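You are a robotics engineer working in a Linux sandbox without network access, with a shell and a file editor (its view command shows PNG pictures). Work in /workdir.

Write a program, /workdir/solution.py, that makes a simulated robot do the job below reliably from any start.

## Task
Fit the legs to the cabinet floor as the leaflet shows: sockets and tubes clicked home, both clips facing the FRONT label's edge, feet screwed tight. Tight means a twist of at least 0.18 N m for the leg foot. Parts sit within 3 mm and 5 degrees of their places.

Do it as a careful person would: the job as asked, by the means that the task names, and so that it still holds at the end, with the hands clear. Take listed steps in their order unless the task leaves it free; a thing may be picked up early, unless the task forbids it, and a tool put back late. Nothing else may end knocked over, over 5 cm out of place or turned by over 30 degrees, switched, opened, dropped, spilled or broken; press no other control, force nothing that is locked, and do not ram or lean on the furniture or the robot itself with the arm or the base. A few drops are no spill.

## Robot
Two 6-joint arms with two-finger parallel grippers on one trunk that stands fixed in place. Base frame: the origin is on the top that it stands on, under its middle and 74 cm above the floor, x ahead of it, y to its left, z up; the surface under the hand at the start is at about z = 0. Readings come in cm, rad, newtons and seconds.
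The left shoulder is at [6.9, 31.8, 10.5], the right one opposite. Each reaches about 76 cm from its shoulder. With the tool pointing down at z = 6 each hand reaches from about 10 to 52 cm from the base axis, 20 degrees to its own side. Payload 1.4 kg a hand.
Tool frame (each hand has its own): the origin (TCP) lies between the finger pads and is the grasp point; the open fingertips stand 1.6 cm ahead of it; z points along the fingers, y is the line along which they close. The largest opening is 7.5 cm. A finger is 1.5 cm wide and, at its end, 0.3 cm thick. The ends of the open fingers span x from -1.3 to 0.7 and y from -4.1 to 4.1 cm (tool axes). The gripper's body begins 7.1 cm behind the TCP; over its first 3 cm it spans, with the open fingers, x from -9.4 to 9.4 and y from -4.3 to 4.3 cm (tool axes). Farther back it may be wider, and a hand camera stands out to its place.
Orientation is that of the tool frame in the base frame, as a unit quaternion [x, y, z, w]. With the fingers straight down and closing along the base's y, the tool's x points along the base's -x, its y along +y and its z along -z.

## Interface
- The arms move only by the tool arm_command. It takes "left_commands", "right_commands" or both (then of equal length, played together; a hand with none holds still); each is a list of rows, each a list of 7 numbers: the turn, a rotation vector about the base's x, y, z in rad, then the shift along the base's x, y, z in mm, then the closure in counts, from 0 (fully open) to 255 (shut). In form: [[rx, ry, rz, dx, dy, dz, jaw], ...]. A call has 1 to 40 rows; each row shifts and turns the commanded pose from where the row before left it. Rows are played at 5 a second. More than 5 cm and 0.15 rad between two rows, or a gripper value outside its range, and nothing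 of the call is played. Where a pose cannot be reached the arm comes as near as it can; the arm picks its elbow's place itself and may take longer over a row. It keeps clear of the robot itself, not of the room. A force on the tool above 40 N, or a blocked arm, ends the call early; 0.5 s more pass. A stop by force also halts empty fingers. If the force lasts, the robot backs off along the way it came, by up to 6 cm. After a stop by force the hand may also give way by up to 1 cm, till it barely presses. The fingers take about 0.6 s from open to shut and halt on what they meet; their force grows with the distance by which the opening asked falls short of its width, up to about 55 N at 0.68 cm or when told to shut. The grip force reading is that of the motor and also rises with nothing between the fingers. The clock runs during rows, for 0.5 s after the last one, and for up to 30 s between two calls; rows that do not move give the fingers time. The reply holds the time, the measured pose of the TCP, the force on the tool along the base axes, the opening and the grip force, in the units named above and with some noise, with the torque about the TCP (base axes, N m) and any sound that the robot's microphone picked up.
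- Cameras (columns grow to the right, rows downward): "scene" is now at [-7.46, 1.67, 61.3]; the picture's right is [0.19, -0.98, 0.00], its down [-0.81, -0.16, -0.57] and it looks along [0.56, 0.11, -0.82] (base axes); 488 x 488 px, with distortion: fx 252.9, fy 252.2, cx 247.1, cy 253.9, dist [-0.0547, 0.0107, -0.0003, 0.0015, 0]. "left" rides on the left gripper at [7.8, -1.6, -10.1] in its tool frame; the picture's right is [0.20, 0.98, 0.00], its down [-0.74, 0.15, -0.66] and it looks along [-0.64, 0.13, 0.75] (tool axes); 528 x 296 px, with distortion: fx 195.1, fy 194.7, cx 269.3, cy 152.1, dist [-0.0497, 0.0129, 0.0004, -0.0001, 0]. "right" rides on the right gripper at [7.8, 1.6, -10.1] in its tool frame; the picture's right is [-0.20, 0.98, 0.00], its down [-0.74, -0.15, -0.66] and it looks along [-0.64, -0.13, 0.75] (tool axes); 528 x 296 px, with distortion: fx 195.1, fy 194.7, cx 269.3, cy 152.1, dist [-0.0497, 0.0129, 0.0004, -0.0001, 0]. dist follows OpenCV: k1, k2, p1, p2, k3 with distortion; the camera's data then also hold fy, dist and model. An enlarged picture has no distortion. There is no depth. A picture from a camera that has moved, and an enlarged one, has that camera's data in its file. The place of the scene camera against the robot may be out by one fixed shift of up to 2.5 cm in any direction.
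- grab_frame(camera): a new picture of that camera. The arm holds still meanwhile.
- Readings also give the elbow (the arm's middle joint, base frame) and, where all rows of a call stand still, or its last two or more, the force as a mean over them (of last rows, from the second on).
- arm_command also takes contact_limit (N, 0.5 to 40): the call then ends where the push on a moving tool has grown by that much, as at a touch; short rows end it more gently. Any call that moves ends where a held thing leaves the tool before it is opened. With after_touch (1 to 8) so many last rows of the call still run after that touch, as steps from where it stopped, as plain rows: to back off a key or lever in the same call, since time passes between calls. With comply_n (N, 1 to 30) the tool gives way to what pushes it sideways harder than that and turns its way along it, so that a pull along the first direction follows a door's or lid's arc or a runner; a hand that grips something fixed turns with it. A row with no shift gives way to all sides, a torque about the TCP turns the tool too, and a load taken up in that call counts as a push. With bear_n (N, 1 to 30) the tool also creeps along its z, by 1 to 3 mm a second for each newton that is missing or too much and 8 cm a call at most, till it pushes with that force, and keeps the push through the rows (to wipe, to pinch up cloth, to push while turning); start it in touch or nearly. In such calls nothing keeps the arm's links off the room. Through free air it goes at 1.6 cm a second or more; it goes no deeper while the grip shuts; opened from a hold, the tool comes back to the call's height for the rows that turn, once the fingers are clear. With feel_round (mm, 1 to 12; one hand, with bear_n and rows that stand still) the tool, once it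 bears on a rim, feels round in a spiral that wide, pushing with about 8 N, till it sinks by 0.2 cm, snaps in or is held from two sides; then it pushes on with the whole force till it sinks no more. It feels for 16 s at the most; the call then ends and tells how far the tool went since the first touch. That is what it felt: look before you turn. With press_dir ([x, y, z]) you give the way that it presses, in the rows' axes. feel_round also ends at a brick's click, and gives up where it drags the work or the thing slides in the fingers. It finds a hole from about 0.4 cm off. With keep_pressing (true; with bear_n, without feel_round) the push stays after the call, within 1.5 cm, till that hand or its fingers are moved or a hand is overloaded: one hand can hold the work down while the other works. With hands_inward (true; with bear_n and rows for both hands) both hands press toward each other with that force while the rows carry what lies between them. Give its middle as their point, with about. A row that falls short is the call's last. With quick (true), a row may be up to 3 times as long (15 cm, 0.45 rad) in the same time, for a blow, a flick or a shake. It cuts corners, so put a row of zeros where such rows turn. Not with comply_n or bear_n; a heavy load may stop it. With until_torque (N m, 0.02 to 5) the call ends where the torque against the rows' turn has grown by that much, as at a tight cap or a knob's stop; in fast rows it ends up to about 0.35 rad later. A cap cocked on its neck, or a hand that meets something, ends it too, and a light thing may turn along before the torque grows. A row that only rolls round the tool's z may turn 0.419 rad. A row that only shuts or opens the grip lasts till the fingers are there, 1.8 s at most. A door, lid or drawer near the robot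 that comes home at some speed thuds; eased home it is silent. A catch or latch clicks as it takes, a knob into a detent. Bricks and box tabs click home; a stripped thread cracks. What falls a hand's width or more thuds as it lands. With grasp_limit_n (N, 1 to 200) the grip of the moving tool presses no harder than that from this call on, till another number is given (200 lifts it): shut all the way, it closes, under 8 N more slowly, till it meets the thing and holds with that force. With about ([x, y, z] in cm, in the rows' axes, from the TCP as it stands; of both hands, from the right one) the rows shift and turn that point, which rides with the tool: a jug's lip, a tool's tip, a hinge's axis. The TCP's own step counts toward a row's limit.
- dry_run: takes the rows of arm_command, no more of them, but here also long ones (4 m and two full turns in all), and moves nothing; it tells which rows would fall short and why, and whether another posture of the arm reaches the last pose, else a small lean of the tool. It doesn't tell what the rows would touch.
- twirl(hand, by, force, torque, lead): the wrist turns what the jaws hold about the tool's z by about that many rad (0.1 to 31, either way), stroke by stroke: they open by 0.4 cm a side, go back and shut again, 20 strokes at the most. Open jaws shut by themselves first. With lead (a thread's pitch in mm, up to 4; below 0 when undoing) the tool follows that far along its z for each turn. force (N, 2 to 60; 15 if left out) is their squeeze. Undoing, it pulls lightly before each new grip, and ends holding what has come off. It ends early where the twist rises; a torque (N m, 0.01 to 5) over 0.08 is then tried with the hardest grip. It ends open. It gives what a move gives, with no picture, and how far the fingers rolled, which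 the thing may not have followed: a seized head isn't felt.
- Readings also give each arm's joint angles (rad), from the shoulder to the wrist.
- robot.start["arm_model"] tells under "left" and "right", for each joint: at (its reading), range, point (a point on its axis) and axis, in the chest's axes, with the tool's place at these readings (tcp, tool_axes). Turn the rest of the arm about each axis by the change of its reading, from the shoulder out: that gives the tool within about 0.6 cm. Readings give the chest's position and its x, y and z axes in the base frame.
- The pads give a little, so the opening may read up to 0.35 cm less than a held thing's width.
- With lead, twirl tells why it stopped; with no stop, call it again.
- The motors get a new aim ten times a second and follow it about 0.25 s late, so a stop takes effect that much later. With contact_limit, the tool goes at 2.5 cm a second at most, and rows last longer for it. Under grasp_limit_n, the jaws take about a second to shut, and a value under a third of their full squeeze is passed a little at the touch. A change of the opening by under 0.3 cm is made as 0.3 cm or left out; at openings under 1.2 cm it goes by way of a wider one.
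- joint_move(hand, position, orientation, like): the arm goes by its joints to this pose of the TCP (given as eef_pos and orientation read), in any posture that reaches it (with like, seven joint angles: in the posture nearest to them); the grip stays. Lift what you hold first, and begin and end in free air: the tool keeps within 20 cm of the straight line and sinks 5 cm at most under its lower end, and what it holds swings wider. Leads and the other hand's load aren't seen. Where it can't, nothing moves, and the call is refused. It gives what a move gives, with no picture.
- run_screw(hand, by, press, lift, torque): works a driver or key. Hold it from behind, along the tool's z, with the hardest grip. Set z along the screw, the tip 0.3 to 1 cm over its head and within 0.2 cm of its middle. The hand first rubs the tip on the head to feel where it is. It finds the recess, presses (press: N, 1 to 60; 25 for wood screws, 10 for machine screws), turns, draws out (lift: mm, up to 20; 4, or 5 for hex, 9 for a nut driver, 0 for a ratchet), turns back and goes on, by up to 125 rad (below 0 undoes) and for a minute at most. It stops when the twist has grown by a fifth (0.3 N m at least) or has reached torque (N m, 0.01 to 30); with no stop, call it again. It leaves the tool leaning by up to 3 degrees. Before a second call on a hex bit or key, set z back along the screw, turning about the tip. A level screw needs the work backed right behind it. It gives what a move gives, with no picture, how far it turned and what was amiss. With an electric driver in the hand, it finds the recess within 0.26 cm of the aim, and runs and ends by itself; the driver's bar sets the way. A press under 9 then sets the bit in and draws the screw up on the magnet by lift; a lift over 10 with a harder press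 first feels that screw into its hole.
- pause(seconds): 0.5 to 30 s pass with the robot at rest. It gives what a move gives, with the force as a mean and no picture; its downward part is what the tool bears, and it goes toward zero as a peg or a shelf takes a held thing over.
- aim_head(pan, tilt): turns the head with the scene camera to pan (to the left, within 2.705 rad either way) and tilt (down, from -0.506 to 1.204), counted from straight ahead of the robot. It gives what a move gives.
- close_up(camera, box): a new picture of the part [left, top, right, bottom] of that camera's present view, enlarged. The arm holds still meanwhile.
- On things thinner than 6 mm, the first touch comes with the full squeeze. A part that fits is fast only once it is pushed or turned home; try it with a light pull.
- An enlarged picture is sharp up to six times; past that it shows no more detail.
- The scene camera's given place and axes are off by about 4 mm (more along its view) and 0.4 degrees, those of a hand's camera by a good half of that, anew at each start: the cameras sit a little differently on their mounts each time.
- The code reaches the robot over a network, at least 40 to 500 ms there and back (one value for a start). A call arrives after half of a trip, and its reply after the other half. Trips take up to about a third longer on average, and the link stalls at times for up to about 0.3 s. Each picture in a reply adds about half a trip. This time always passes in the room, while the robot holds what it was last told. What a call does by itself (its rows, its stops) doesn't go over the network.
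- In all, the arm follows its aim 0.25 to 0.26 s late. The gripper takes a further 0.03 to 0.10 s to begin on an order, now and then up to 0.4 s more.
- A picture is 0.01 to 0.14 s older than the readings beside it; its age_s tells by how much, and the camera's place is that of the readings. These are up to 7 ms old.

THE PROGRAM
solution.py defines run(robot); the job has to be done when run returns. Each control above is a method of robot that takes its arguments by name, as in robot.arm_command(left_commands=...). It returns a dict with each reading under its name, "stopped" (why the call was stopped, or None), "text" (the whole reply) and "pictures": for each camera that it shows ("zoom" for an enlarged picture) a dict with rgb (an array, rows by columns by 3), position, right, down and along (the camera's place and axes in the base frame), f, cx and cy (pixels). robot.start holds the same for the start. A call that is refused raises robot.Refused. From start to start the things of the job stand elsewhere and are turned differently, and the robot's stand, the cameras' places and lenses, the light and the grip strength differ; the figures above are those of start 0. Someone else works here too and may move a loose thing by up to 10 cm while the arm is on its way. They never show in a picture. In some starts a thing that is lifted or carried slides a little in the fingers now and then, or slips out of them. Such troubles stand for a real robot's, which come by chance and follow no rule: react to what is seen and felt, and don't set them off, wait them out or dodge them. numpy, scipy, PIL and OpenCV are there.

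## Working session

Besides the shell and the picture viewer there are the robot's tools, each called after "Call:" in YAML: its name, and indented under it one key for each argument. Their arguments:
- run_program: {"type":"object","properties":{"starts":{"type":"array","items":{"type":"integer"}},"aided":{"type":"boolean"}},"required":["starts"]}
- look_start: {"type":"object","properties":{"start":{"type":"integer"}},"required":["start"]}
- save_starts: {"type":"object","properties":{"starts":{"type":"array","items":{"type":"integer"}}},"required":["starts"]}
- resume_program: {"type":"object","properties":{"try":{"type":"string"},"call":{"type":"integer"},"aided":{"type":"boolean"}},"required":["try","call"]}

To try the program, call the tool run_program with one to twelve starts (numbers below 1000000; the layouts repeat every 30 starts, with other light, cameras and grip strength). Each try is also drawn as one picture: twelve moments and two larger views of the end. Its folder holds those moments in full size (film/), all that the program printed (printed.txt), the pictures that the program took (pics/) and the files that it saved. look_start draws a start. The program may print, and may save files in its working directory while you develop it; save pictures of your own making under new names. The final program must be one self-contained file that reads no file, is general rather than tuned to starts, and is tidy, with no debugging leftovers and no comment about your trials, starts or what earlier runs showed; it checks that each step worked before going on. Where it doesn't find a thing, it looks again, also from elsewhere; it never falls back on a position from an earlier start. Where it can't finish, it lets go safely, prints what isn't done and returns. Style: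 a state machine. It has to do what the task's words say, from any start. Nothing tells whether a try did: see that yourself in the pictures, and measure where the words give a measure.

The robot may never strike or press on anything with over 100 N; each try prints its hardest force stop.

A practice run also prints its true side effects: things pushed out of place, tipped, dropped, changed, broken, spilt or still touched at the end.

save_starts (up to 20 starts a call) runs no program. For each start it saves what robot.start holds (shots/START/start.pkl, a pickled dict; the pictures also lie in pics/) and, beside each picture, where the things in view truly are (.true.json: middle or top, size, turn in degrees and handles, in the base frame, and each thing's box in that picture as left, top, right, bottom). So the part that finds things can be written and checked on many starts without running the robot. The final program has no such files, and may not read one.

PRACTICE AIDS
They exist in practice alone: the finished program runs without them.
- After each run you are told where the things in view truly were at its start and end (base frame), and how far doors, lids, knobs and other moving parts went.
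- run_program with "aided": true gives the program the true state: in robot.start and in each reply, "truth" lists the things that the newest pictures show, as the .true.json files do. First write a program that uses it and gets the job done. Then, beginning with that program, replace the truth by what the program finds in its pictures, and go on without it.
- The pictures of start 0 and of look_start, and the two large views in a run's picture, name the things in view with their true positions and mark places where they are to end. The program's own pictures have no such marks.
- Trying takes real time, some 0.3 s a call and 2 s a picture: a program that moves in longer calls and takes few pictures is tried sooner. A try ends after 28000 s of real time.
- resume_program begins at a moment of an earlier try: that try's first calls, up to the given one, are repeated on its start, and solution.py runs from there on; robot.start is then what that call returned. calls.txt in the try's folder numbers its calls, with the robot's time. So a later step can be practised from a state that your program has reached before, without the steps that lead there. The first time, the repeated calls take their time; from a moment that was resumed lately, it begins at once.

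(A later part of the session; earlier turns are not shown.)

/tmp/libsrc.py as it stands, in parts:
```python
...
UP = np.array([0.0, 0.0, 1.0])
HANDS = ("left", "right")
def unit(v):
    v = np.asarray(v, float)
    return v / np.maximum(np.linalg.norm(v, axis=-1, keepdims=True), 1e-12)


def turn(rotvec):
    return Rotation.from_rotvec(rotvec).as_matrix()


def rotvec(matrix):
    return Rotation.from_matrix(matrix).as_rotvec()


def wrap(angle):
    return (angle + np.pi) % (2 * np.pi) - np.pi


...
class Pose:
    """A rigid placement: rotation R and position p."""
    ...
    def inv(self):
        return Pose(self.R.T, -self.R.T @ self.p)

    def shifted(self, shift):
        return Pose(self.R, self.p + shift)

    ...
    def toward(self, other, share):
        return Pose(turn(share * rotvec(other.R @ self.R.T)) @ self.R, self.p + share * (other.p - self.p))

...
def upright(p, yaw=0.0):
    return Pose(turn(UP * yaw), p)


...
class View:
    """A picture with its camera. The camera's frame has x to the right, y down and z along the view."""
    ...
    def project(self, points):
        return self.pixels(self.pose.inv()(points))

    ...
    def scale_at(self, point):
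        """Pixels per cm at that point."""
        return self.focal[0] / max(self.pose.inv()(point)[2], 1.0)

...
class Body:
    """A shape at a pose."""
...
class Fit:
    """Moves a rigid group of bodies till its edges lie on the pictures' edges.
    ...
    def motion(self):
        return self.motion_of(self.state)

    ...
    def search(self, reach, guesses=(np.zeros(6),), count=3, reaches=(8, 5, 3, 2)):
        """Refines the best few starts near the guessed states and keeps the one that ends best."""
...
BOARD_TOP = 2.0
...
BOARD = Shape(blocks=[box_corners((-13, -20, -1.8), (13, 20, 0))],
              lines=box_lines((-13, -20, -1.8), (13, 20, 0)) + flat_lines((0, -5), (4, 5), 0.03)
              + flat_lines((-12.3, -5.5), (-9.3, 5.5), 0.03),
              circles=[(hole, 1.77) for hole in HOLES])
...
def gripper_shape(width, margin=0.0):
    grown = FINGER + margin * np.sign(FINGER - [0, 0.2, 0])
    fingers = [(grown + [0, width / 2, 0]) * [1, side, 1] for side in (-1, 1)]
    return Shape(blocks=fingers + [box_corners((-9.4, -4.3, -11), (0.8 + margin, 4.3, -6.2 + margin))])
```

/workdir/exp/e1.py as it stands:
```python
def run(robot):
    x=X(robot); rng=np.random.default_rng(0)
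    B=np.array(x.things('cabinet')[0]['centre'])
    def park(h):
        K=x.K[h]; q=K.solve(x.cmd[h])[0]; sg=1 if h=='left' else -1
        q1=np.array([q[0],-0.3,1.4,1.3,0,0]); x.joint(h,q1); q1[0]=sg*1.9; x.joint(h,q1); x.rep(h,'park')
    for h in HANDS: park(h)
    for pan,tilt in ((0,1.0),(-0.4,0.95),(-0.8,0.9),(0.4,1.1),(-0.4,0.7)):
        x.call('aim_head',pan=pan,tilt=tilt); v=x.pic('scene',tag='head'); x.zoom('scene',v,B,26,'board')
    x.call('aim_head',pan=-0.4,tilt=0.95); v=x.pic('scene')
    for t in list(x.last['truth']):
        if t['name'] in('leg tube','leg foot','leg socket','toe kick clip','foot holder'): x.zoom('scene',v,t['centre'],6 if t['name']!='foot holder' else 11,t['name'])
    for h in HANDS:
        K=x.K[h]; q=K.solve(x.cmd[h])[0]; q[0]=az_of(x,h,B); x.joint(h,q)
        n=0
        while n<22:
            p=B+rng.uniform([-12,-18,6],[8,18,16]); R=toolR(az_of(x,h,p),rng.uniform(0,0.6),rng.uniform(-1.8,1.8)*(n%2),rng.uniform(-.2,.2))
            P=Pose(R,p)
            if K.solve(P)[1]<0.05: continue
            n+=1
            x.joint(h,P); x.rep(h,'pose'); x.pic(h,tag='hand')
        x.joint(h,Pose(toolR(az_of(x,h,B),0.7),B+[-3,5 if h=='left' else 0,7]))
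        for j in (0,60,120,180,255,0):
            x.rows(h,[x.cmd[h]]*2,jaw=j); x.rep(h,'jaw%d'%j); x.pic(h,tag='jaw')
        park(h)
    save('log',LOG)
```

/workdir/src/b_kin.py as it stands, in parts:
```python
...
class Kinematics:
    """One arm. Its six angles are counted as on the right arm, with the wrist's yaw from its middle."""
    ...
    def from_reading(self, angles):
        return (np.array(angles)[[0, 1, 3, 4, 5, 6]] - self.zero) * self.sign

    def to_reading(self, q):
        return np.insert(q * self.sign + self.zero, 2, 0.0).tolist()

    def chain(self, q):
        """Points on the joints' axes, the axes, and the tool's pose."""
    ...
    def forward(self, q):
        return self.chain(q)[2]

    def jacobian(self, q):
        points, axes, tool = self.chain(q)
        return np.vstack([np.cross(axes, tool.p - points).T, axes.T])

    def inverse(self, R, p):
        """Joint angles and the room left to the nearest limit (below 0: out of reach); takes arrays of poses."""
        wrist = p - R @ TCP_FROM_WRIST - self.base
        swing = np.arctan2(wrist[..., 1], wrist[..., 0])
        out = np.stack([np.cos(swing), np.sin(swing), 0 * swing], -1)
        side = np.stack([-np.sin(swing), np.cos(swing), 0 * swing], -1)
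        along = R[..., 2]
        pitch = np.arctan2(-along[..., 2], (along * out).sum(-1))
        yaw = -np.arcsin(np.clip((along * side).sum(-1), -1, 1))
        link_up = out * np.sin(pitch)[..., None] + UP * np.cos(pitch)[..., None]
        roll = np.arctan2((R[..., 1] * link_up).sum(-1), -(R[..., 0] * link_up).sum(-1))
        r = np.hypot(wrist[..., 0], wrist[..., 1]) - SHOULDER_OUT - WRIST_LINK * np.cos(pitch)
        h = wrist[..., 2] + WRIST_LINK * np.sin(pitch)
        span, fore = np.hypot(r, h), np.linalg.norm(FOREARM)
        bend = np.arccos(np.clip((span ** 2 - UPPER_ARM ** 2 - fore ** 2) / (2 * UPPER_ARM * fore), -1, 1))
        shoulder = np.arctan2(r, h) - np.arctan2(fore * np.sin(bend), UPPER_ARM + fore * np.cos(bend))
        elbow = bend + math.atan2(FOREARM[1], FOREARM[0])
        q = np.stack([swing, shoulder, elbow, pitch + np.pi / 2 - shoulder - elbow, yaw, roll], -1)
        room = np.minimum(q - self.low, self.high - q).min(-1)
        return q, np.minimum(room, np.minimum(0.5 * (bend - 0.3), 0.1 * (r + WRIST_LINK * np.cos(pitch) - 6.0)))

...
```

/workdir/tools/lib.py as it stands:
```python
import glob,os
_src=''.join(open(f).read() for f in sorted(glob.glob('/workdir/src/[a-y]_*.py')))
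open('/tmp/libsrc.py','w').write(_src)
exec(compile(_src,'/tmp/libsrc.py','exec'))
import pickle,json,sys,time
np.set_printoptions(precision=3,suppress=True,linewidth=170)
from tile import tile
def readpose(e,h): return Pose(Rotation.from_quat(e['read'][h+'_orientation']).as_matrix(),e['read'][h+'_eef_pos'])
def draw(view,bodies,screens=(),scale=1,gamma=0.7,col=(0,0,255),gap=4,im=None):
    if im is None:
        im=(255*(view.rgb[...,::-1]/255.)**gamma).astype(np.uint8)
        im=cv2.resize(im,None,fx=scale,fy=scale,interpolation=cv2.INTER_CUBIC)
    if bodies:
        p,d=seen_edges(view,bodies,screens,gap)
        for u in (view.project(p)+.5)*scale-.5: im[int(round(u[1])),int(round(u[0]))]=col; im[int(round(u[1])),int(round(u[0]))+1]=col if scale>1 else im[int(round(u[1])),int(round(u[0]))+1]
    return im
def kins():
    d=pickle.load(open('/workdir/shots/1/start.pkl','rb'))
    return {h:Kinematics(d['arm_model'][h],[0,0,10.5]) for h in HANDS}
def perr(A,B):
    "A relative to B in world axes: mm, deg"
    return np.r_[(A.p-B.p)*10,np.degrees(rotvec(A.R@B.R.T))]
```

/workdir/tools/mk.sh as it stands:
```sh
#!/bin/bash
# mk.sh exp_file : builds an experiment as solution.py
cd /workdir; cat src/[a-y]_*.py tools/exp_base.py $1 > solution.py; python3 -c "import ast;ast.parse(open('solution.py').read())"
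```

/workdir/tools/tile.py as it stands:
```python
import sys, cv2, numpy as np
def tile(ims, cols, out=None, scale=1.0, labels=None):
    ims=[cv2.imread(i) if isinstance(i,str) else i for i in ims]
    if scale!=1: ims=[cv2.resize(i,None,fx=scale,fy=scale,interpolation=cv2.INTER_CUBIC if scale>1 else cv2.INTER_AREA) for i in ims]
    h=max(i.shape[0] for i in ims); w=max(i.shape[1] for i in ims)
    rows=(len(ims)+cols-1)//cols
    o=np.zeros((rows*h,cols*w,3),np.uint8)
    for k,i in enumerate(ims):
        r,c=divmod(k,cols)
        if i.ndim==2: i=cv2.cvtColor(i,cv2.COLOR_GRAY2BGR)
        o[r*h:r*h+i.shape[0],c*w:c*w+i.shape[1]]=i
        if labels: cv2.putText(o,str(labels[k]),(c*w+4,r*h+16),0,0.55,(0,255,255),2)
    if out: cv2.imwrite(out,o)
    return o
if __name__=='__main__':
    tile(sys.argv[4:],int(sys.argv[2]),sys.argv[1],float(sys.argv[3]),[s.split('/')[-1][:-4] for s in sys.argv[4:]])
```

```bash
cd /workdir; cat > src/f_arm.py <<'E'

# ---------------------------------------------------------------- driving the arms

JOINT_STIFFNESS = np.array([80.0, 80, 80, 10, 10, 10])
JOINT_DRAG = np.array([5, 19, 15, 14, 11, 13]) * 1e-3
FULL_OPENING = 7.5


class Trouble(Exception):
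    """A step did not go as planned."""


class Link:
    """The robot, with its newest readings and all that it was heard to do."""

    def __init__(self, robot):
        self.robot, self.readings = robot, dict(robot.start)

    def call(self, control, **arguments):
        try:
            reply = getattr(self.robot, control)(**arguments)
        except self.robot.Refused as refusal:
            raise Trouble(f"{control} was refused: {refusal}") from refusal
        self.readings.update(reply)
        return reply

    def picture(self, camera, box=None):
        if box is None:
            return View(self.call("grab_frame", camera=camera)["pictures"][camera])
        return View(self.call("close_up", camera=camera, box=[float(b) for b in box])["pictures"]["zoom"])


def eased(count):
    """Shares of a way for so many rows, slow at both ends."""
    speed = np.minimum(np.minimum(np.arange(count) + 0.7, np.arange(count)[::-1] + 0.5), 2.5)
    return np.cumsum(speed) / speed.sum()


class Arm:
    """One arm with soft, sticky joints. Its angles and poses are the true ones: the readings plus learnt offsets."""

    def __init__(self, link, side):
        self.link, self.side = link, side
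        start = link.robot.start
        self.kin = Kinematics(start["arm_model"][side], start["chest position"])
        self.offsets = np.zeros(6)
        self.mount_error = Pose()
        self.drag = np.array([-JOINT_DRAG, JOINT_DRAG])
        self.jaw = 255 * max(0.0, 1 - self.width / FULL_OPENING)
        self.aim = None

    def read(self, name):
        return self.link.readings[f"{self.side}_{name}"]

    @property
    def motor_angles(self):
        return self.kin.from_reading(self.read("joint angles"))

    @property
    def angles(self):
        return self.motor_angles + self.offsets

    @property
    def pose(self):
        return self.kin.forward(self.angles)

    @property
    def width(self):
        return self.read("width")

    def solve(self, R, p):
        """Joint angles for poses, and the room that the motors have left to their limits."""
        return self.kin.inverse(R, p, self.offsets)

    def angles_for(self, pose):
        q, room = self.solve(pose.R, pose.p)
        if room < -0.02:
            raise Trouble(f"the {self.side} hand cannot reach {pose.p.round(1)}")
        return q

    def relax(self):
        """Sets the commanded pose to the present one, which makes it known again after a stop."""
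        q = np.clip(self.motor_angles, self.kin.low + 0.005, self.kin.high - 0.005)
        pose = self.kin.forward(q)
        self.link.call("joint_move", hand=self.side, position=pose.p.tolist(), like=self.kin.to_reading(q),
                       orientation=Rotation.from_matrix(pose.R).as_quat().tolist())
        self.aim = q

    def play(self, aims, jaws=None, **options):
        """Sends motor angles, one set for each row, and returns the last reply."""
        if self.aim is None:
            self.relax()
        rows, last, jaws = [], self.kin.forward(self.aim), [self.jaw] * len(aims) if jaws is None else jaws
        for aim, jaw in zip(aims, jaws):
            self.aim, self.jaw = np.clip(aim, self.kin.low + 0.002, self.kin.high - 0.002), jaw
            pose = self.kin.forward(self.aim)
            step = np.r_[rotvec(pose.R @ last.R.T), 10 * (pose.p - last.p)]
            pieces = max(1, math.ceil(max(np.linalg.norm(step[:3]) / 0.147, np.linalg.norm(step[3:]) / 49)))
            rows += [[*(step / pieces).tolist(), float(round(jaw))]] * pieces
            last = pose
        for first in range(0, len(rows), 40):
            reply = self.link.call("arm_command", **{f"{self.side}_commands": rows[first:first + 40]}, **options)
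            if reply["stopped"]:
                self.aim = None
                break
        return reply

    def aims_along(self, path):
        """Motor aims that lead each joint by its drag, so that the arm truly follows the path."""
        if self.aim is None:
            self.relax()
        path = np.vstack([self.angles, path])
        lead, aims = np.clip(self.aim - self.motor_angles, *self.drag), []
        for step, q in zip(np.diff(path, axis=0), path[1:]):
            lead = np.clip(lead + 14 * step, *self.drag)
            aims.append(q - self.offsets + lead)
        return aims

    def follow(self, path, rest=1, **options):
        """Takes the arm along a path of joint angles through free air."""
        before = self.angles
        aims = self.aims_along(path)
        reply = self.play(aims + aims[-1:] * rest, **options)
        if reply["stopped"]:
            raise Trouble(f"the {self.side} arm was stopped: {reply['stopped']}")
        ending = np.vstack([before, path])[-4:]
        self.learn_drag(ending[-1] - ending[0], before)
        return reply

    def learn_drag(self, last_way, before):
        lag = self.aim - self.motor_angles
        for joint in np.nonzero((np.abs(last_way) > 0.004) & (np.abs(self.angles - before) > 0.003))[0]:
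            side, usual = int(last_way[joint] > 0), JOINT_DRAG[joint] * np.sign(last_way[joint])
            seen = np.clip(lag[joint], usual - JOINT_DRAG[joint] * 0.7, usual + JOINT_DRAG[joint] * 0.7)
            self.drag[side, joint] += 0.25 * (seen - self.drag[side, joint])

    def straight_path(self, goal, step=2.0, turn_step=0.12, start=None):
        start = start or self.pose
        length = max(np.linalg.norm(goal.p - start.p) / step, np.linalg.norm(rotvec(goal.R @ start.R.T)) / turn_step)
        return [self.angles_for(start.toward(goal, share)) for share in eased(math.ceil(length + 1.4))]

    def go_straight(self, goal, step=2.0, **options):
        return self.follow(self.straight_path(goal, step), **options)

    def joint_path(self, goal, start=None, step=4.0):
        start = self.angles if start is None else start
        poses = [self.kin.forward(start + share * (goal - start)) for share in np.linspace(0, 1, 7)]
        length = 6 * max(max(np.linalg.norm(a.p - b.p) / step, np.linalg.norm(rotvec(a.R @ b.R.T)) / 0.14)
                         for a, b in zip(poses, poses[1:]))
        return [start + share * (goal - start) for share in eased(math.ceil(length + 1.6))]

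    def miss(self, goal):
        pose = self.pose
        return np.linalg.norm(goal.p - pose.p), np.linalg.norm(rotvec(goal.R @ pose.R.T))

    def settle(self, goal, within=0.12, tries=4):
        """Nudges the sticky joints till the tool is at the goal."""
        target = self.angles_for(goal)
        for _ in range(tries):
            away, turned = self.miss(goal)
            if away < within and turned < 0.02:
                break
            self.follow([self.angles + self.nudge(target - self.angles)], rest=1)
        return self.miss(goal)[0]

    def nudge(self, error):
        """The joint steps that mend an error, with as few of the joints moved as will do."""
        weighted = self.kin.jacobian(self.angles) * np.array([1, 1, 1, 6, 6, 6])[:, None]
        free = np.abs(error) > 0.002
        if not free.any():
            return error
        step = np.zeros(6)
        step[free] = np.linalg.lstsq(weighted[:, free], weighted @ error, rcond=None)[0]
        return step

    def load(self, force, point):
        """How far the aims must lie beyond the joints to exert this force (N) at a point."""
        points, axes, _ = self.kin.chain(self.angles)
        return np.cross(axes, point - points) @ force / 100 / JOINT_STIFFNESS

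    def set_opening(self, width, rows=1, **options):
        if self.aim is None:
            self.relax()
        jaws = np.linspace(self.jaw, 255 * np.clip(1 - width / FULL_OPENING, 0, 1), rows + 1)[1:]
        return self.play([self.aim] * rows, jaws, **options)

E
python3 - <<'E'
s=open('/workdir/src/b_kin.py').read()
s=s.replace("def inverse(self, R, p):","def inverse(self, R, p, offsets=0.0):").replace("room = np.minimum(q - self.low, self.high - q).min(-1)","room = np.minimum(q - offsets - self.low, self.high - q + offsets).min(-1)")
open('/workdir/src/b_kin.py','w').write(s)
E
cat > src/g_calib.py <<'E'

# ---------------------------------------------------------------- calibration

OFFSET_SLACK = np.radians([0.7, 0.7, 0.7, 2.0, 2.0, 2.0])
MOUNT_SLACK = np.array([0.3, 0.3, 0.3, 0.008, 0.008, 0.008])
SIGHTING_NOISE = np.array([0.06, 0.06, 0.06, 0.003, 0.003, 0.003])


def small_motion(state):
    return Pose(turn(state[3:]), state[:3])


class Calibration:
    """Finds the joints' offsets, the hand cameras' true mounts and the board's place from sightings of the board."""

    def __init__(self, arms, board_guess):
        self.arms = arms
        self.guess = np.r_[board_guess.p[:2], board_guess.yaw]
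        self.state = np.zeros(3 + 12 * len(arms))
        self.sightings = []
        self.mount_priors = {side: (np.zeros(6), np.diag(1 / MOUNT_SLACK)) for side in arms}

    def unpack(self, state):
        x, y, yaw = self.guess + state[:3]
        return upright([x, y, BOARD_TOP], yaw), dict(zip(self.arms, state[3:].reshape(-1, 2, 6)))

    @property
    def board(self):
        return self.unpack(self.state)[0]

    def add(self, side, motor_angles, mount, camera_on_board, spread):
        weights = np.linalg.cholesky(np.linalg.inv(spread + np.diag(SIGHTING_NOISE ** 2))).T
        self.sightings.append((side, motor_angles, mount, camera_on_board.inv(), weights))

    def residuals(self, state):
        board, per_arm = self.unpack(state)
        terms = [state[:3] / [1.5, 1.5, 0.012]]
        for side, (offsets, mount) in per_arm.items():
            mean, weights = self.mount_priors[side]
            terms += [offsets / OFFSET_SLACK, weights @ (mount - mean)]
        for side, angles, told_mount, board_in_camera, weights in self.sightings:
            offsets, mount = per_arm[side]
            camera = self.arms[side].kin.forward(angles + offsets) @ told_mount @ small_motion(mount)
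            error = board_in_camera @ board.inv() @ camera
            term = weights @ np.r_[error.p, rotvec(error.R)]
            terms.append(term / (1 + term @ term / 30) ** 0.25)
        return np.concatenate(terms)

    def solve(self):
        self.state = least_squares(self.residuals, self.state, x_scale="jac", ftol=1e-4).x
        for side, (offsets, mount) in self.unpack(self.state)[1].items():
            self.arms[side].offsets, self.arms[side].mount_error = offsets.copy(), small_motion(mount)

E
cat > tools/exp_base.py <<'E'

import pickle, time, builtins
LOG=[]
_logf=open('log.txt','w',buffering=1)
def print(*a,**k): builtins.print(*a,file=_logf,**k)
np.set_printoptions(precision=2,suppress=True,linewidth=170)
def save(name,obj): pickle.dump(obj,open(name+'.pkl','wb'))
DOWN=np.diag([-1.,1,-1])
def toolR(az,tilt=0,roll=0,side=0):
    return turn(UP*az)@turn([side,0,0])@turn([0,-tilt,0])@turn(UP*roll)@DOWN
def az_of(a,p): return math.atan2(p[1]-a.kin.base[1],p[0]-a.kin.base[0])
class X:
    def __init__(s,robot):
        if 'arm_model' not in robot.start: robot.start['arm_model']=pickle.load(open('/workdir/shots/1/start.pkl','rb'))['arm_model']
        s.link=Link(robot); s.arms={h:Arm(s.link,h) for h in HANDS}; s.known={}
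        B=s.things('cabinet')[0]['centre']; s.board=upright([B[0],B[1],2.0]); s.cal=Calibration(s.arms,s.board)
    def things(s,name): return [t for t in s.link.readings['truth'] if name in t['name']]
    def rep(s,a,tag='',goal=None):
        L=s.link.readings; h=a.side
        print(tag,'t',L['t'],'p',a.pose.p,'err' if goal else '',np.r_[(a.pose.p-goal.p)*10,np.degrees(rotvec(a.pose.R@goal.R.T))].round(1) if goal else '','F',L[h+'_ft_force'],'M',L[h+'_moment'],'w',L[h+'_width'],L[h+'_finger_force'], [l for l in L['text'].split('\n') if not l.startswith(('left_','right_','chest','head pan','t:','right joints','left joints','taken'))])
    def pic(s,cam,box=None,tag=''):
        v=s.link.picture(cam,box); L=s.link.readings
        if cam!='scene':
            a=s.arms[cam]; v.mount=Pose(Rotation.from_quat(a.read('orientation')).as_matrix(),a.read('eef_pos')).inv()@v.told; v.pose=a.pose@v.mount@a.mount_error
        LOG.append(dict(tag=tag,cam=cam,pic=list(L['pictures'].values())[0],read={k:v for k,v in L.items() if k not in('pictures','arm_model','truth')},truth=L.get('truth'),campose=(v.pose.R,v.pose.p),tool={h:(a.pose.R,a.pose.p) for h,a in s.arms.items()}))
        return v
    def zoom(s,cam,v,p,rad,tag=''):
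        c=v.project(np.array(p,float)); k=rad*v.scale_at(np.array(p,float))
        return s.pic(cam,[max(0,c[0]-k),max(0,c[1]-k),min(v.size[0],c[0]+k),min(v.size[1],c[1]+k)],tag)
    def sight(s,a):
        v=s.pic(a.side,tag='hand'); g=Body(gripper_shape(a.width,0.4),a.pose)
        f=Fit([v],[Body(BOARD,s.cal.board)],v.pose,[1,1,1,.08,.08,.08],[g]).search(35,[[0,0,0,0,0,r] for r in np.arange(-.12,.121,.03)],count=4)
        print('sight',round(f.match,2),f.count,f.state*[10,10,10,57,57,57])
        if f.match>0.7: s.cal.add(a.side,a.motor_angles,v.mount,s.cal.board.inv()@f.motion.inv()@v.pose,f.spread); s.cal.solve()
    def calibrate(s,a):
        B=s.board.p; sg=1 if a.side=='left' else -1
        for d,tilt,roll in (([-3,sg*9,12],.25,0),([-3,sg*4,11],.2,1.2),([-8,sg*2,8],.1,-1.0),([0,sg*2,8],.5,0)):
            p=B+d; s.go(a,Pose(toolR(az_of(a,p),tilt,roll),p)); s.sight(a)
        print('cal',np.degrees(a.offsets),a.mount_error.p,s.cal.board.p)
    def go(s,a,P): a.follow(a.joint_path(a.angles_for(P)))
    def park(s,a):
        q=a.angles; q1=np.array([q[0],-0.3,1.4,1.3,0,0]); q2=np.array([0.5*(1 if a.side=='left' else -1),-0.9,2.0,1.0,0,0])
        a.follow(a.joint_path(q1)+a.joint_path(q2,q1))
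E
cat > exp/e3.py <<'E'
def run(robot):
    x=X(robot); L,R=x.arms['left'],x.arms['right']
    truth=list(x.link.readings['truth'])
    x.park(R)
    for a,jobs in ((L,(('socket',3.3,(33,19)),('clip',1.95,(47,20)))),(R,(('tube',7.0,(20,-36)),('leg foot',4.2,(16,-53))))):
        x.calibrate(a)
        for w in (7.5,4,0): a.set_opening(w); x.pic(a.side,[190,95,350,185],'finger')
        a.set_opening(7.5)
        for name,z,near in jobs:
            t=min([t for t in truth if name in t['name']],key=lambda t:np.hypot(t['centre'][0]-near[0],t['centre'][1]-near[1]))
            p=np.array([*t['centre'][:2],z])+(x.cal.board.p-x.board.p); az=az_of(a,p); roll=0
            if name=='clip':
                y=np.radians(t['yaw']); p[:2]+=0.8*np.array([-np.sin(y),np.cos(y)]); roll=wrap(y+np.pi/2-az)
            G=Pose(toolR(az,0.1,roll),p); H=Pose(toolR(az,0.3,roll),[*p[:2],16])
            x.go(a,Pose(toolR(az_of(a,a.pose.p),0.5),[*a.pose.p[:2],18])); x.go(a,H); a.go_straight(G.shifted(UP*5)); x.rep(a,'hover',G.shifted(UP*5))
            v=x.pic(a.side,tag='hover'+name); x.zoom(a.side,v,t['centre'],5.5,'hoverz'+name)
            a.go_straight(G,step=1.5); x.rep(a,'down',G); a.settle(G); x.rep(a,'settled',G)
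            a.set_opening(0,grasp_limit_n=40); x.rep(a,'grip',G)
            a.go_straight(H); x.rep(a,'lift',H)
            v=x.pic(a.side,tag='held'+name); x.zoom(a.side,v,a.pose.p,4.5,'heldz'+name)
            sg=1 if a.side=='left' else -1
            x.link.call('aim_head',pan=0.1*sg,tilt=0.4)
            for k,(pitch,rl) in enumerate(((2.2,0),(2.9,0))):
                q=np.array([-sg*0.9,-0.55,1.25,0,0,sg*1.3]); q[3]=np.pi-pitch-q[1]-q[2]
                a.follow(a.joint_path(q)); x.rep(a,'show')
                v=x.pic('scene',tag='show'+name); x.zoom('scene',v,a.pose([0,0,2 if name=='tube' else 1]),7,'showz'+name)
            x.go(a,H); a.go_straight(G.shifted(UP*2)); a.settle(G.shifted(UP*2)); a.go_straight(G,step=0.7); x.rep(a,'put',G); a.set_opening(7.5,rows=3); a.go_straight(H)
            save('log',LOG)
        x.park(a)
E
tools/mk.sh exp/e3.py
```

```text
(no output)
```

Call:
run_program:
  starts: [14]
  aided: true

```text
start 14: the program crashed; ended at 51 s after 36 calls; force stops 0; side effects: cab socket3 is still touched; picture: runs/008_start14/film.png
truly, at the start (base frame, cm): cabinet floor middle [32.0, -9.0, 1.1], turned -90.0 degrees; toe kick clip middle [47.4, 19.8, 0.9], turned -49.0 degrees; toe kick clip middle [46.2, 32.0, 0.9], turned -171.0 degrees; leg socket middle [16.5, 20.1, 1.9], turned -82.0 degrees; leg tube middle [20.6, -35.8, 4.4], turned -64.0 degrees; leg foot middle [16.5, -53.1, 2.3], turned 73.0 degrees; leg socket middle [25.0, 30.7, 1.9], turned -172.0 degrees; leg tube middle [31.4, -37.7, 2.1], turned -16.0 degrees; leg foot middle [54.5, -48.1, 2.3], turned -31.0 degrees; leg socket middle [33.1, 19.4, 1.9], turned -83.0 degrees; leg tube middle [39.7, -36.1, 4.4], turned -83.0 degrees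; leg foot middle [44.7, -43.8, 2.3], turned 154.0 degrees; leg socket middle [35.5, 31.6, 1.9], turned 120.0 degrees; leg tube middle [46.6, -34.9, 4.4], turned -101.0 degrees; leg foot middle [48.1, -62.0, 2.3], turned -176.0 degrees; foot holder middle [34.5, -48.5, 1.1], turned -90.0 degrees
truly, at the end (base frame, cm): cabinet floor middle [32.0, -9.0, 1.1], turned -90.0 degrees; toe kick clip middle [47.4, 19.8, 0.9], turned -49.0 degrees; toe kick clip middle [46.2, 32.0, 0.9], turned -171.0 degrees; leg socket middle [16.5, 20.1, 1.9], turned -82.0 degrees; leg tube middle [20.6, -35.8, 4.4], turned -64.0 degrees; leg socket middle [25.0, 30.7, 1.9], turned -172.0 degrees; leg tube middle [31.4, -37.7, 2.1], turned -16.0 degrees; leg foot middle [54.5, -48.1, 2.3], turned -31.0 degrees; leg socket middle [13.5, 28.0, 79.8], turned -98.0 degrees; leg tube middle [39.7, -36.1, 4.4], turned -83.0 degrees; leg foot middle [44.7, -43.8, 2.3], turned 154.0 degrees; leg socket middle [35.5, 31.6, 1.9], turned 120.0 degrees; leg tube middle [46.6, -34.9, 4.4], turned -101.0 degrees; leg foot middle [48.1, -62.0, 2.3], turned -176.0 degrees; foot holder middle [34.5, -48.5, 1.1], turned -90.0 degrees
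Traceback (most recent call last):
  File "solution.py", line 524, in call
    reply = getattr(self.robot, control)(**arguments)
Refused: -21.377714366273764 is not a number from 0 to 488

The above exception was the direct cause of the following exception:

Traceback (most recent call last):
  File "solution.py", line 811, in run
    v=x.pic('scene',tag='show'+name); x.zoom('scene',v,a.pose([0,0,2 if name=='tube' else 1]),7,'showz'+name)
                                      ~~~~~~^^^^^^^^^^^^^^^^^^^^^^^^^^^^^^^^^^^^^^^^^^^^^^^^^^^^^^^^^^^^^^^^^
  File "solution.py", line 771, in zoom
    return s.pic(cam,[max(0,c[0]-k),max(0,c[1]-k),min(v.size[0],c[0]+k),min(v.size[1],c[1]+k)],tag)
           ~~~~~^^^^^^^^^^^^^^^^^^^^^^^^^^^^^^^^^^^^^^^^^^^^^^^^^^^^^^^^^^^^^^^^^^^^^^^^^^^^^^^^^^^
  File "solution.py", line 764, in pic
    v=s.link.picture(cam,box); L=s.link.readings
  File "solution.py", line 533, in picture
    return View(self.call("close_up", camera=camera, box=[float(b) for b in box])["pictures"]["zoom"])
                ~~~~~~~~~^^^^^^^^^^^^^^^^^^^^^^^^^^^^^^^^^^^^^^^^^^^^^^^^^^^^^^^^
  File "solution.py", line 526, in call
    raise Trouble(f"{control} was refused: {refusal}") from refusal
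<run_path>.Trouble: close_up was refused: -21.377714366273764 is not a number from 0 to 488
```

```bash
cd /workdir; d=$(ls -d runs/* | tail -1); cut -c1-220 $d/log.txt
```

```text
sight 0.95 240 [ 5.76  4.47 -1.82  0.95 -0.18 -3.  ]
sight 0.96 207 [ 1.75 -1.61  0.49  0.11  0.74 -0.08]
sight 0.96 281 [ 1.6   2.16 -0.32 -0.09 -0.3   0.27]
sight 0.94 286 [ 0.86  0.03  0.26 -0.1   0.33 -0.46]
cal [-0.28  0.16  0.08 -1.08 -2.26  1.74] [-0.32 -0.22 -0.06] [32.74 -8.73  2.  ]
hover t 33.6 p [33.73 19.6   8.18] err [-1.1 -0.8 -1.2  0.   0.2 -0.2] F [-0.2, 0.1, 3.5] M [0.07, 0.02, -0.04] w 7.5 0.0 []
down t 35.9 p [33.89 19.71  3.18] err [ 0.4  0.3 -1.2  0.2  0.4  0.1] F [-0.6, -1.1, 2.5] M [0.09, 0.06, -0.04] w 7.5 0.1 []
settled t 36.9 p [33.78 19.73  3.26] err [-0.6  0.5 -0.4  0.   0.   0.3] F [5.9, -2.8, 0.4] M [0.07, 0.03, -0.03] w 7.5 0.1 []
grip t 38.8 p [33.78 19.71  3.26] err [-0.6  0.4 -0.4 -0.   0.1  0.3] F [4.7, -2.3, -0.4] M [0.07, 0.06, -0.01] w 4.2 35.6 []
lift t 41.2 p [33.81 19.64 15.88] err [-0.3 -0.3 -1.2  0.   0.2 -0.3] F [-0.6, 0.8, -2.9] M [-0.05, -0.05, 0.02] w 4.2 35.9 []
show t 48.2 p [20.64 18.23 68.94]   F [2.1, 1.9, -3.5] M [0.09, 0.09, -0.08] w 4.2 36.0 []
show t 50.9 p [13.53 28.02 78.53]   F [0.2, 1.3, -2.0] M [-0.01, 0.07, -0.06] w 4.2 35.9 []
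```

```bash
cd /workdir; python3 - <<'E'
s=open('exp/e3.py').read()
a=s.index("            x.link.call('aim_head'"); b=s.index("            x.go(a,H); a.go_straight(G.shifted(UP*2))")
s=s[:a]+'''            x.link.call('aim_head',pan=0.1*sg,tilt=0.6)
            for k,d in enumerate(([0.25,-sg,0.1],[-0.25,-sg,0.5])):
                z=unit(d); c=unit(np.array([-7,0,61])-[22,0,42]); xx=unit(c-z*(c@z)); xx=-xx
                P=Pose(np.array([xx,np.cross(z,xx),z]).T,[22,-sg*2,42])
                x.go(a,P); x.rep(a,'show')
                v=x.pic('scene',tag='show'+name); x.zoom('scene',v,a.pose([0,0,2 if name=='tube' else 1]),7,'showz'+name)
'''+s[b:]
open('exp/e3.py','w').write(s)
E
tools/mk.sh exp/e3.py; cat > /tmp/t.py <<'E'
import sys; sys.path.insert(0,'/workdir/tools')
from lib import *
K=kins()
for h,sg in (('left',1),('right',-1)):
  for d in ([0.25,-sg,0.1],[-0.25,-sg,0.5]):
    z=unit(d); c=unit(np.array([-7,0,61])-[22,0,42]); xx=-unit(c-z*(c@z))
    print(K[h].solve(Pose(np.array([xx,np.cross(z,xx),z]).T,[22,-sg*2,42])))
E
python3 /tmp/t.py
```

```text
(array([-1.101, -0.567,  1.996,  0.042,  0.224,  0.94 ]), np.float64(0.7279780085987313))
(array([-0.776, -0.384,  2.337, -1.147,  0.888,  0.469]), np.float64(0.38855096486451557))
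(array([ 1.101, -0.567,  1.996,  0.042, -0.224, -0.94 ]), np.float64(0.7279780085987313))
(array([ 0.776, -0.384,  2.337, -1.147, -0.888, -0.469]), np.float64(0.38855096486451557))
```

Call:
run_program:
  starts: [14]
  aided: true

```text
start 14: the program ran to its end; ended at 212 s after 132 calls; force stops 0; side effects: none; picture: runs/009_start14/film.png
truly, at the start (base frame, cm): cabinet floor middle [32.0, -9.0, 1.1], turned -90.0 degrees; toe kick clip middle [47.4, 19.8, 0.9], turned -49.0 degrees; toe kick clip middle [46.2, 32.0, 0.9], turned -171.0 degrees; leg socket middle [16.5, 20.1, 1.9], turned -82.0 degrees; leg tube middle [20.6, -35.8, 4.4], turned -64.0 degrees; leg foot middle [16.5, -53.1, 2.3], turned 73.0 degrees; leg socket middle [25.0, 30.7, 1.9], turned -172.0 degrees; leg tube middle [31.4, -37.7, 2.1], turned -16.0 degrees; leg foot middle [54.5, -48.1, 2.3], turned -31.0 degrees; leg socket middle [33.1, 19.4, 1.9], turned -83.0 degrees; leg tube middle [39.7, -36.1, 4.4], turned -83.0 degrees; leg foot middle [44.7, -43.8, 2.3], turned 154.0 degrees; leg socket middle [35.5, 31.6, 1.9], turned 120.0 degrees; leg tube middle [46.6, -34.9, 4.4], turned -101.0 degrees; leg foot middle [48.1, -62.0, 2.3], turned -176.0 degrees; foot holder middle [34.5, -48.5, 1.1], turned -90.0 degrees
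truly, at the end (base frame, cm): cabinet floor middle [32.0, -9.0, 1.1], turned -90.0 degrees; toe kick clip middle [47.6, 19.5, 0.9], turned -52.0 degrees; toe kick clip middle [46.2, 32.0, 0.9], turned -171.0 degrees; leg socket middle [16.5, 20.1, 1.9], turned -82.0 degrees; leg tube middle [20.8, -35.4, 4.4], turned -64.0 degrees; leg foot middle [16.9, -52.7, 2.3], turned 74.0 degrees; leg socket middle [25.0, 30.7, 1.9], turned -172.0 degrees; leg tube middle [31.4, -37.7, 2.1], turned -16.0 degrees; leg foot middle [54.5, -48.1, 2.3], turned -31.0 degrees; leg socket middle [33.2, 19.2, 1.9], turned -83.0 degrees; leg tube middle [39.7, -36.1, 4.4], turned -83.0 degrees; leg foot middle [44.7, -43.8, 2.3], turned 154.0 degrees; leg socket middle [35.5, 31.6, 1.9], turned 120.0 degrees; leg tube middle [46.6, -34.9, 4.4], turned -101.0 degrees; leg foot middle [48.1, -62.0, 2.3], turned -176.0 degrees; foot holder middle [34.5, -48.5, 1.1], turned -90.0 degrees
```

```bash
cd /workdir; d=$(ls -d runs/* | tail -1); grep -v "show\|sight" $d/log.txt | cut -c1-150; cat > /tmp/t.py <<E
import sys; sys.path.insert(0,'/workdir/tools')
from lib import *
L=pickle.load(open('$d/log.pkl','rb'))
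g=lambda e:(255*(e['pic']['rgb'][...,::-1]/255.)**0.6).astype(np.uint8)
tile([g(e) for e in L if e['tag'].startswith('showz')],4,'view/a.png')
tile([g(e) for e in L if e['tag'].startswith(('hoverz','heldz'))],2,'view/b.png')
E
python3 /tmp/t.py
```

```text
cal [-0.14  0.2   0.08 -1.15 -2.33  1.91] [-0.34 -0.2  -0.08] [32.8 -8.7  2. ]
hover t 33.6 p [33.71 19.91  8.07] err [-1.8  2.1 -2.3  0.3  0.7  0.3] F [-0.7, -0.1, 2.9] M [0.08, 0.05, -0.03] w 7.5 0.1 []
down t 35.9 p [33.92 19.67  3.22] err [ 0.2 -0.3 -0.8  0.2  0.3 -0.2] F [-0.1, 0.1, 3.3] M [0.08, 0.05, 0.05] w 7.5 0.0 []
settled t 35.9 p [33.92 19.67  3.22] err [ 0.2 -0.3 -0.8  0.2  0.3 -0.2] F [-0.1, 0.1, 3.3] M [0.08, 0.05, 0.05] w 7.5 0.0 []
grip t 37.7 p [33.97 19.68  3.14] err [ 0.7 -0.2 -1.6  0.   0.1 -0.2] F [-0.3, -0.8, 3.9] M [0.09, 0.02, 0.04] w 4.21 35.7 []
lift t 40.2 p [33.85 19.78 15.75] err [-0.5  0.9 -2.5  0.2  0.5 -0. ] F [0.2, 1.4, -4.2] M [-0.05, -0.04, -0.07] w 4.21 36.8 []
put t 58.6 p [34.   19.73  3.29] err [ 1.   0.3 -0.1 -0.1 -0.2 -0.1] F [1.1, -0.6, 1.7] M [0.08, 0.04, 0.03] w 4.21 36.0 []
hover t 69.1 p [49.01 20.75  7.06] err [ 2.1  1.2  1.1 -0.  -0.7  0.2] F [-9.4, 1.8, -1.5] M [-0.05, 0.09, -0.04] w 7.5 0.0 []
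down t 71.3 p [48.96 20.73  2.11] err [ 1.6  1.   1.6 -0.1 -0.4  0.1] F [-0.4, 1.4, 1.9] M [0.05, 0.07, 0.04] w 7.5 0.1 []
settled t 74.5 p [48.78 20.69  1.99] err [-0.2  0.7  0.4  0.1 -0.   0.1] F [1.5, 0.9, 4.1] M [-0.05, 0.05, -0.01] w 7.5 0.0 []
grip t 76.1 p [48.78 20.72  1.81] err [-0.2  1.  -1.4  0.2 -0.1  0.1] F [2.1, 0.7, 4.7] M [-0.06, 0.05, 0.04] w 4.33 37.3 []
lift t 78.8 p [48.75 20.68 15.61] err [-0.5  0.6 -3.9  0.2  0.6 -0.3] F [1.1, -0.9, -2.9] M [0.03, -0.04, 0.04] w 4.33 36.9 []
put t 101.5 p [48.97 20.64  2.07] err [ 1.7  0.2  1.2 -0.1 -0.2 -0.1] F [1.4, 0.5, 2.6] M [-0.02, 0.06, -0.04] w 4.33 36.9 []
cal [ 0.33  0.4  -0.24 -0.32  1.48 -0.04] [ 0.38 -0.02  0.1 ] [32.43 -8.96  2.  ]
hover t 136.4 p [ 21.07 -35.71  11.84] err [ 0.4  0.5 -1.6  0.2  0.5 -0.4] F [0.2, 0.3, 3.0] M [-0.04, 0.08, 0.07] w 7.46 0.1 []
down t 138.7 p [ 21.07 -35.78   6.98] err [ 0.4 -0.1 -0.2  0.1  0.2 -0.1] F [-0.5, -0.6, 2.7] M [0.02, 0.09, -0.05] w 7.46 0.1 []
settled t 138.7 p [ 21.07 -35.78   6.98] err [ 0.4 -0.1 -0.2  0.1  0.2 -0.1] F [-0.5, -0.6, 2.7] M [0.02, 0.09, -0.05] w 7.46 0.1 []
grip t 140.7 p [ 21.02 -35.84   6.86] err [-0.1 -0.8 -1.4  0.   0.2  0.1] F [1.4, 0.2, 4.6] M [-0.08, 0.08, -0.04] w 3.3 40.3 []
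lift t 142.8 p [ 20.99 -35.64  15.89] err [-0.4  1.2 -1.1  0.2 -0.   0.1] F [-0.3, 0.8, -4.2] M [-0.08, -0.03, -0.03] w 3.3 40.5 []
put t 164.6 p [ 21.14 -35.8    6.95] err [ 1.1 -0.4 -0.5  0.   0.  -0.1] F [1.2, -1.0, 2.5] M [0.01, 0.09, 0.06] w 3.3 40.5 []
hover t 174.2 p [ 16.84 -53.23   9.3 ] err [-0.9 -1.7  1.  -0.5 -0.  -0.3] F [0.3, 0.3, 2.3] M [0.05, 0.1, -0.05] w 7.5 0.1 []
down t 176.5 p [ 16.94 -53.16   4.26] err [ 0.1 -0.9  0.6 -0.2 -0.   0.1] F [-0.3, -0.3, 3.3] M [0.04, 0.09, -0.01] w 7.5 0.1 []
settled t 176.5 p [ 16.94 -53.16   4.26] err [ 0.1 -0.9  0.6 -0.2 -0.   0.1] F [-0.3, -0.3, 3.3] M [0.04, 0.09, -0.01] w 7.5 0.1 []
grip t 177.9 p [ 16.93 -53.14   4.21] err [ 0.  -0.8  0.1 -0.2 -0.   0.1] F [-1.4, 0.1, 3.9] M [0.02, 0.0, -0.03] w 5.28 40.1 []
lift t 180.4 p [ 17.12 -52.91  15.77] err [ 1.9  1.5 -2.3  0.8  0.2  0. ] F [-0.2, -0.8, -2.7] M [-0.08, 0.02, 0.02] w 5.28 40.0 []
put t 204.2 p [ 16.97 -52.98   4.19] err [ 0.4  0.9 -0.1 -0.   0.   0.2] F [-1.1, -0.7, 4.0] M [0.07, 0.05, 0.04] w 5.26 39.8 []
```

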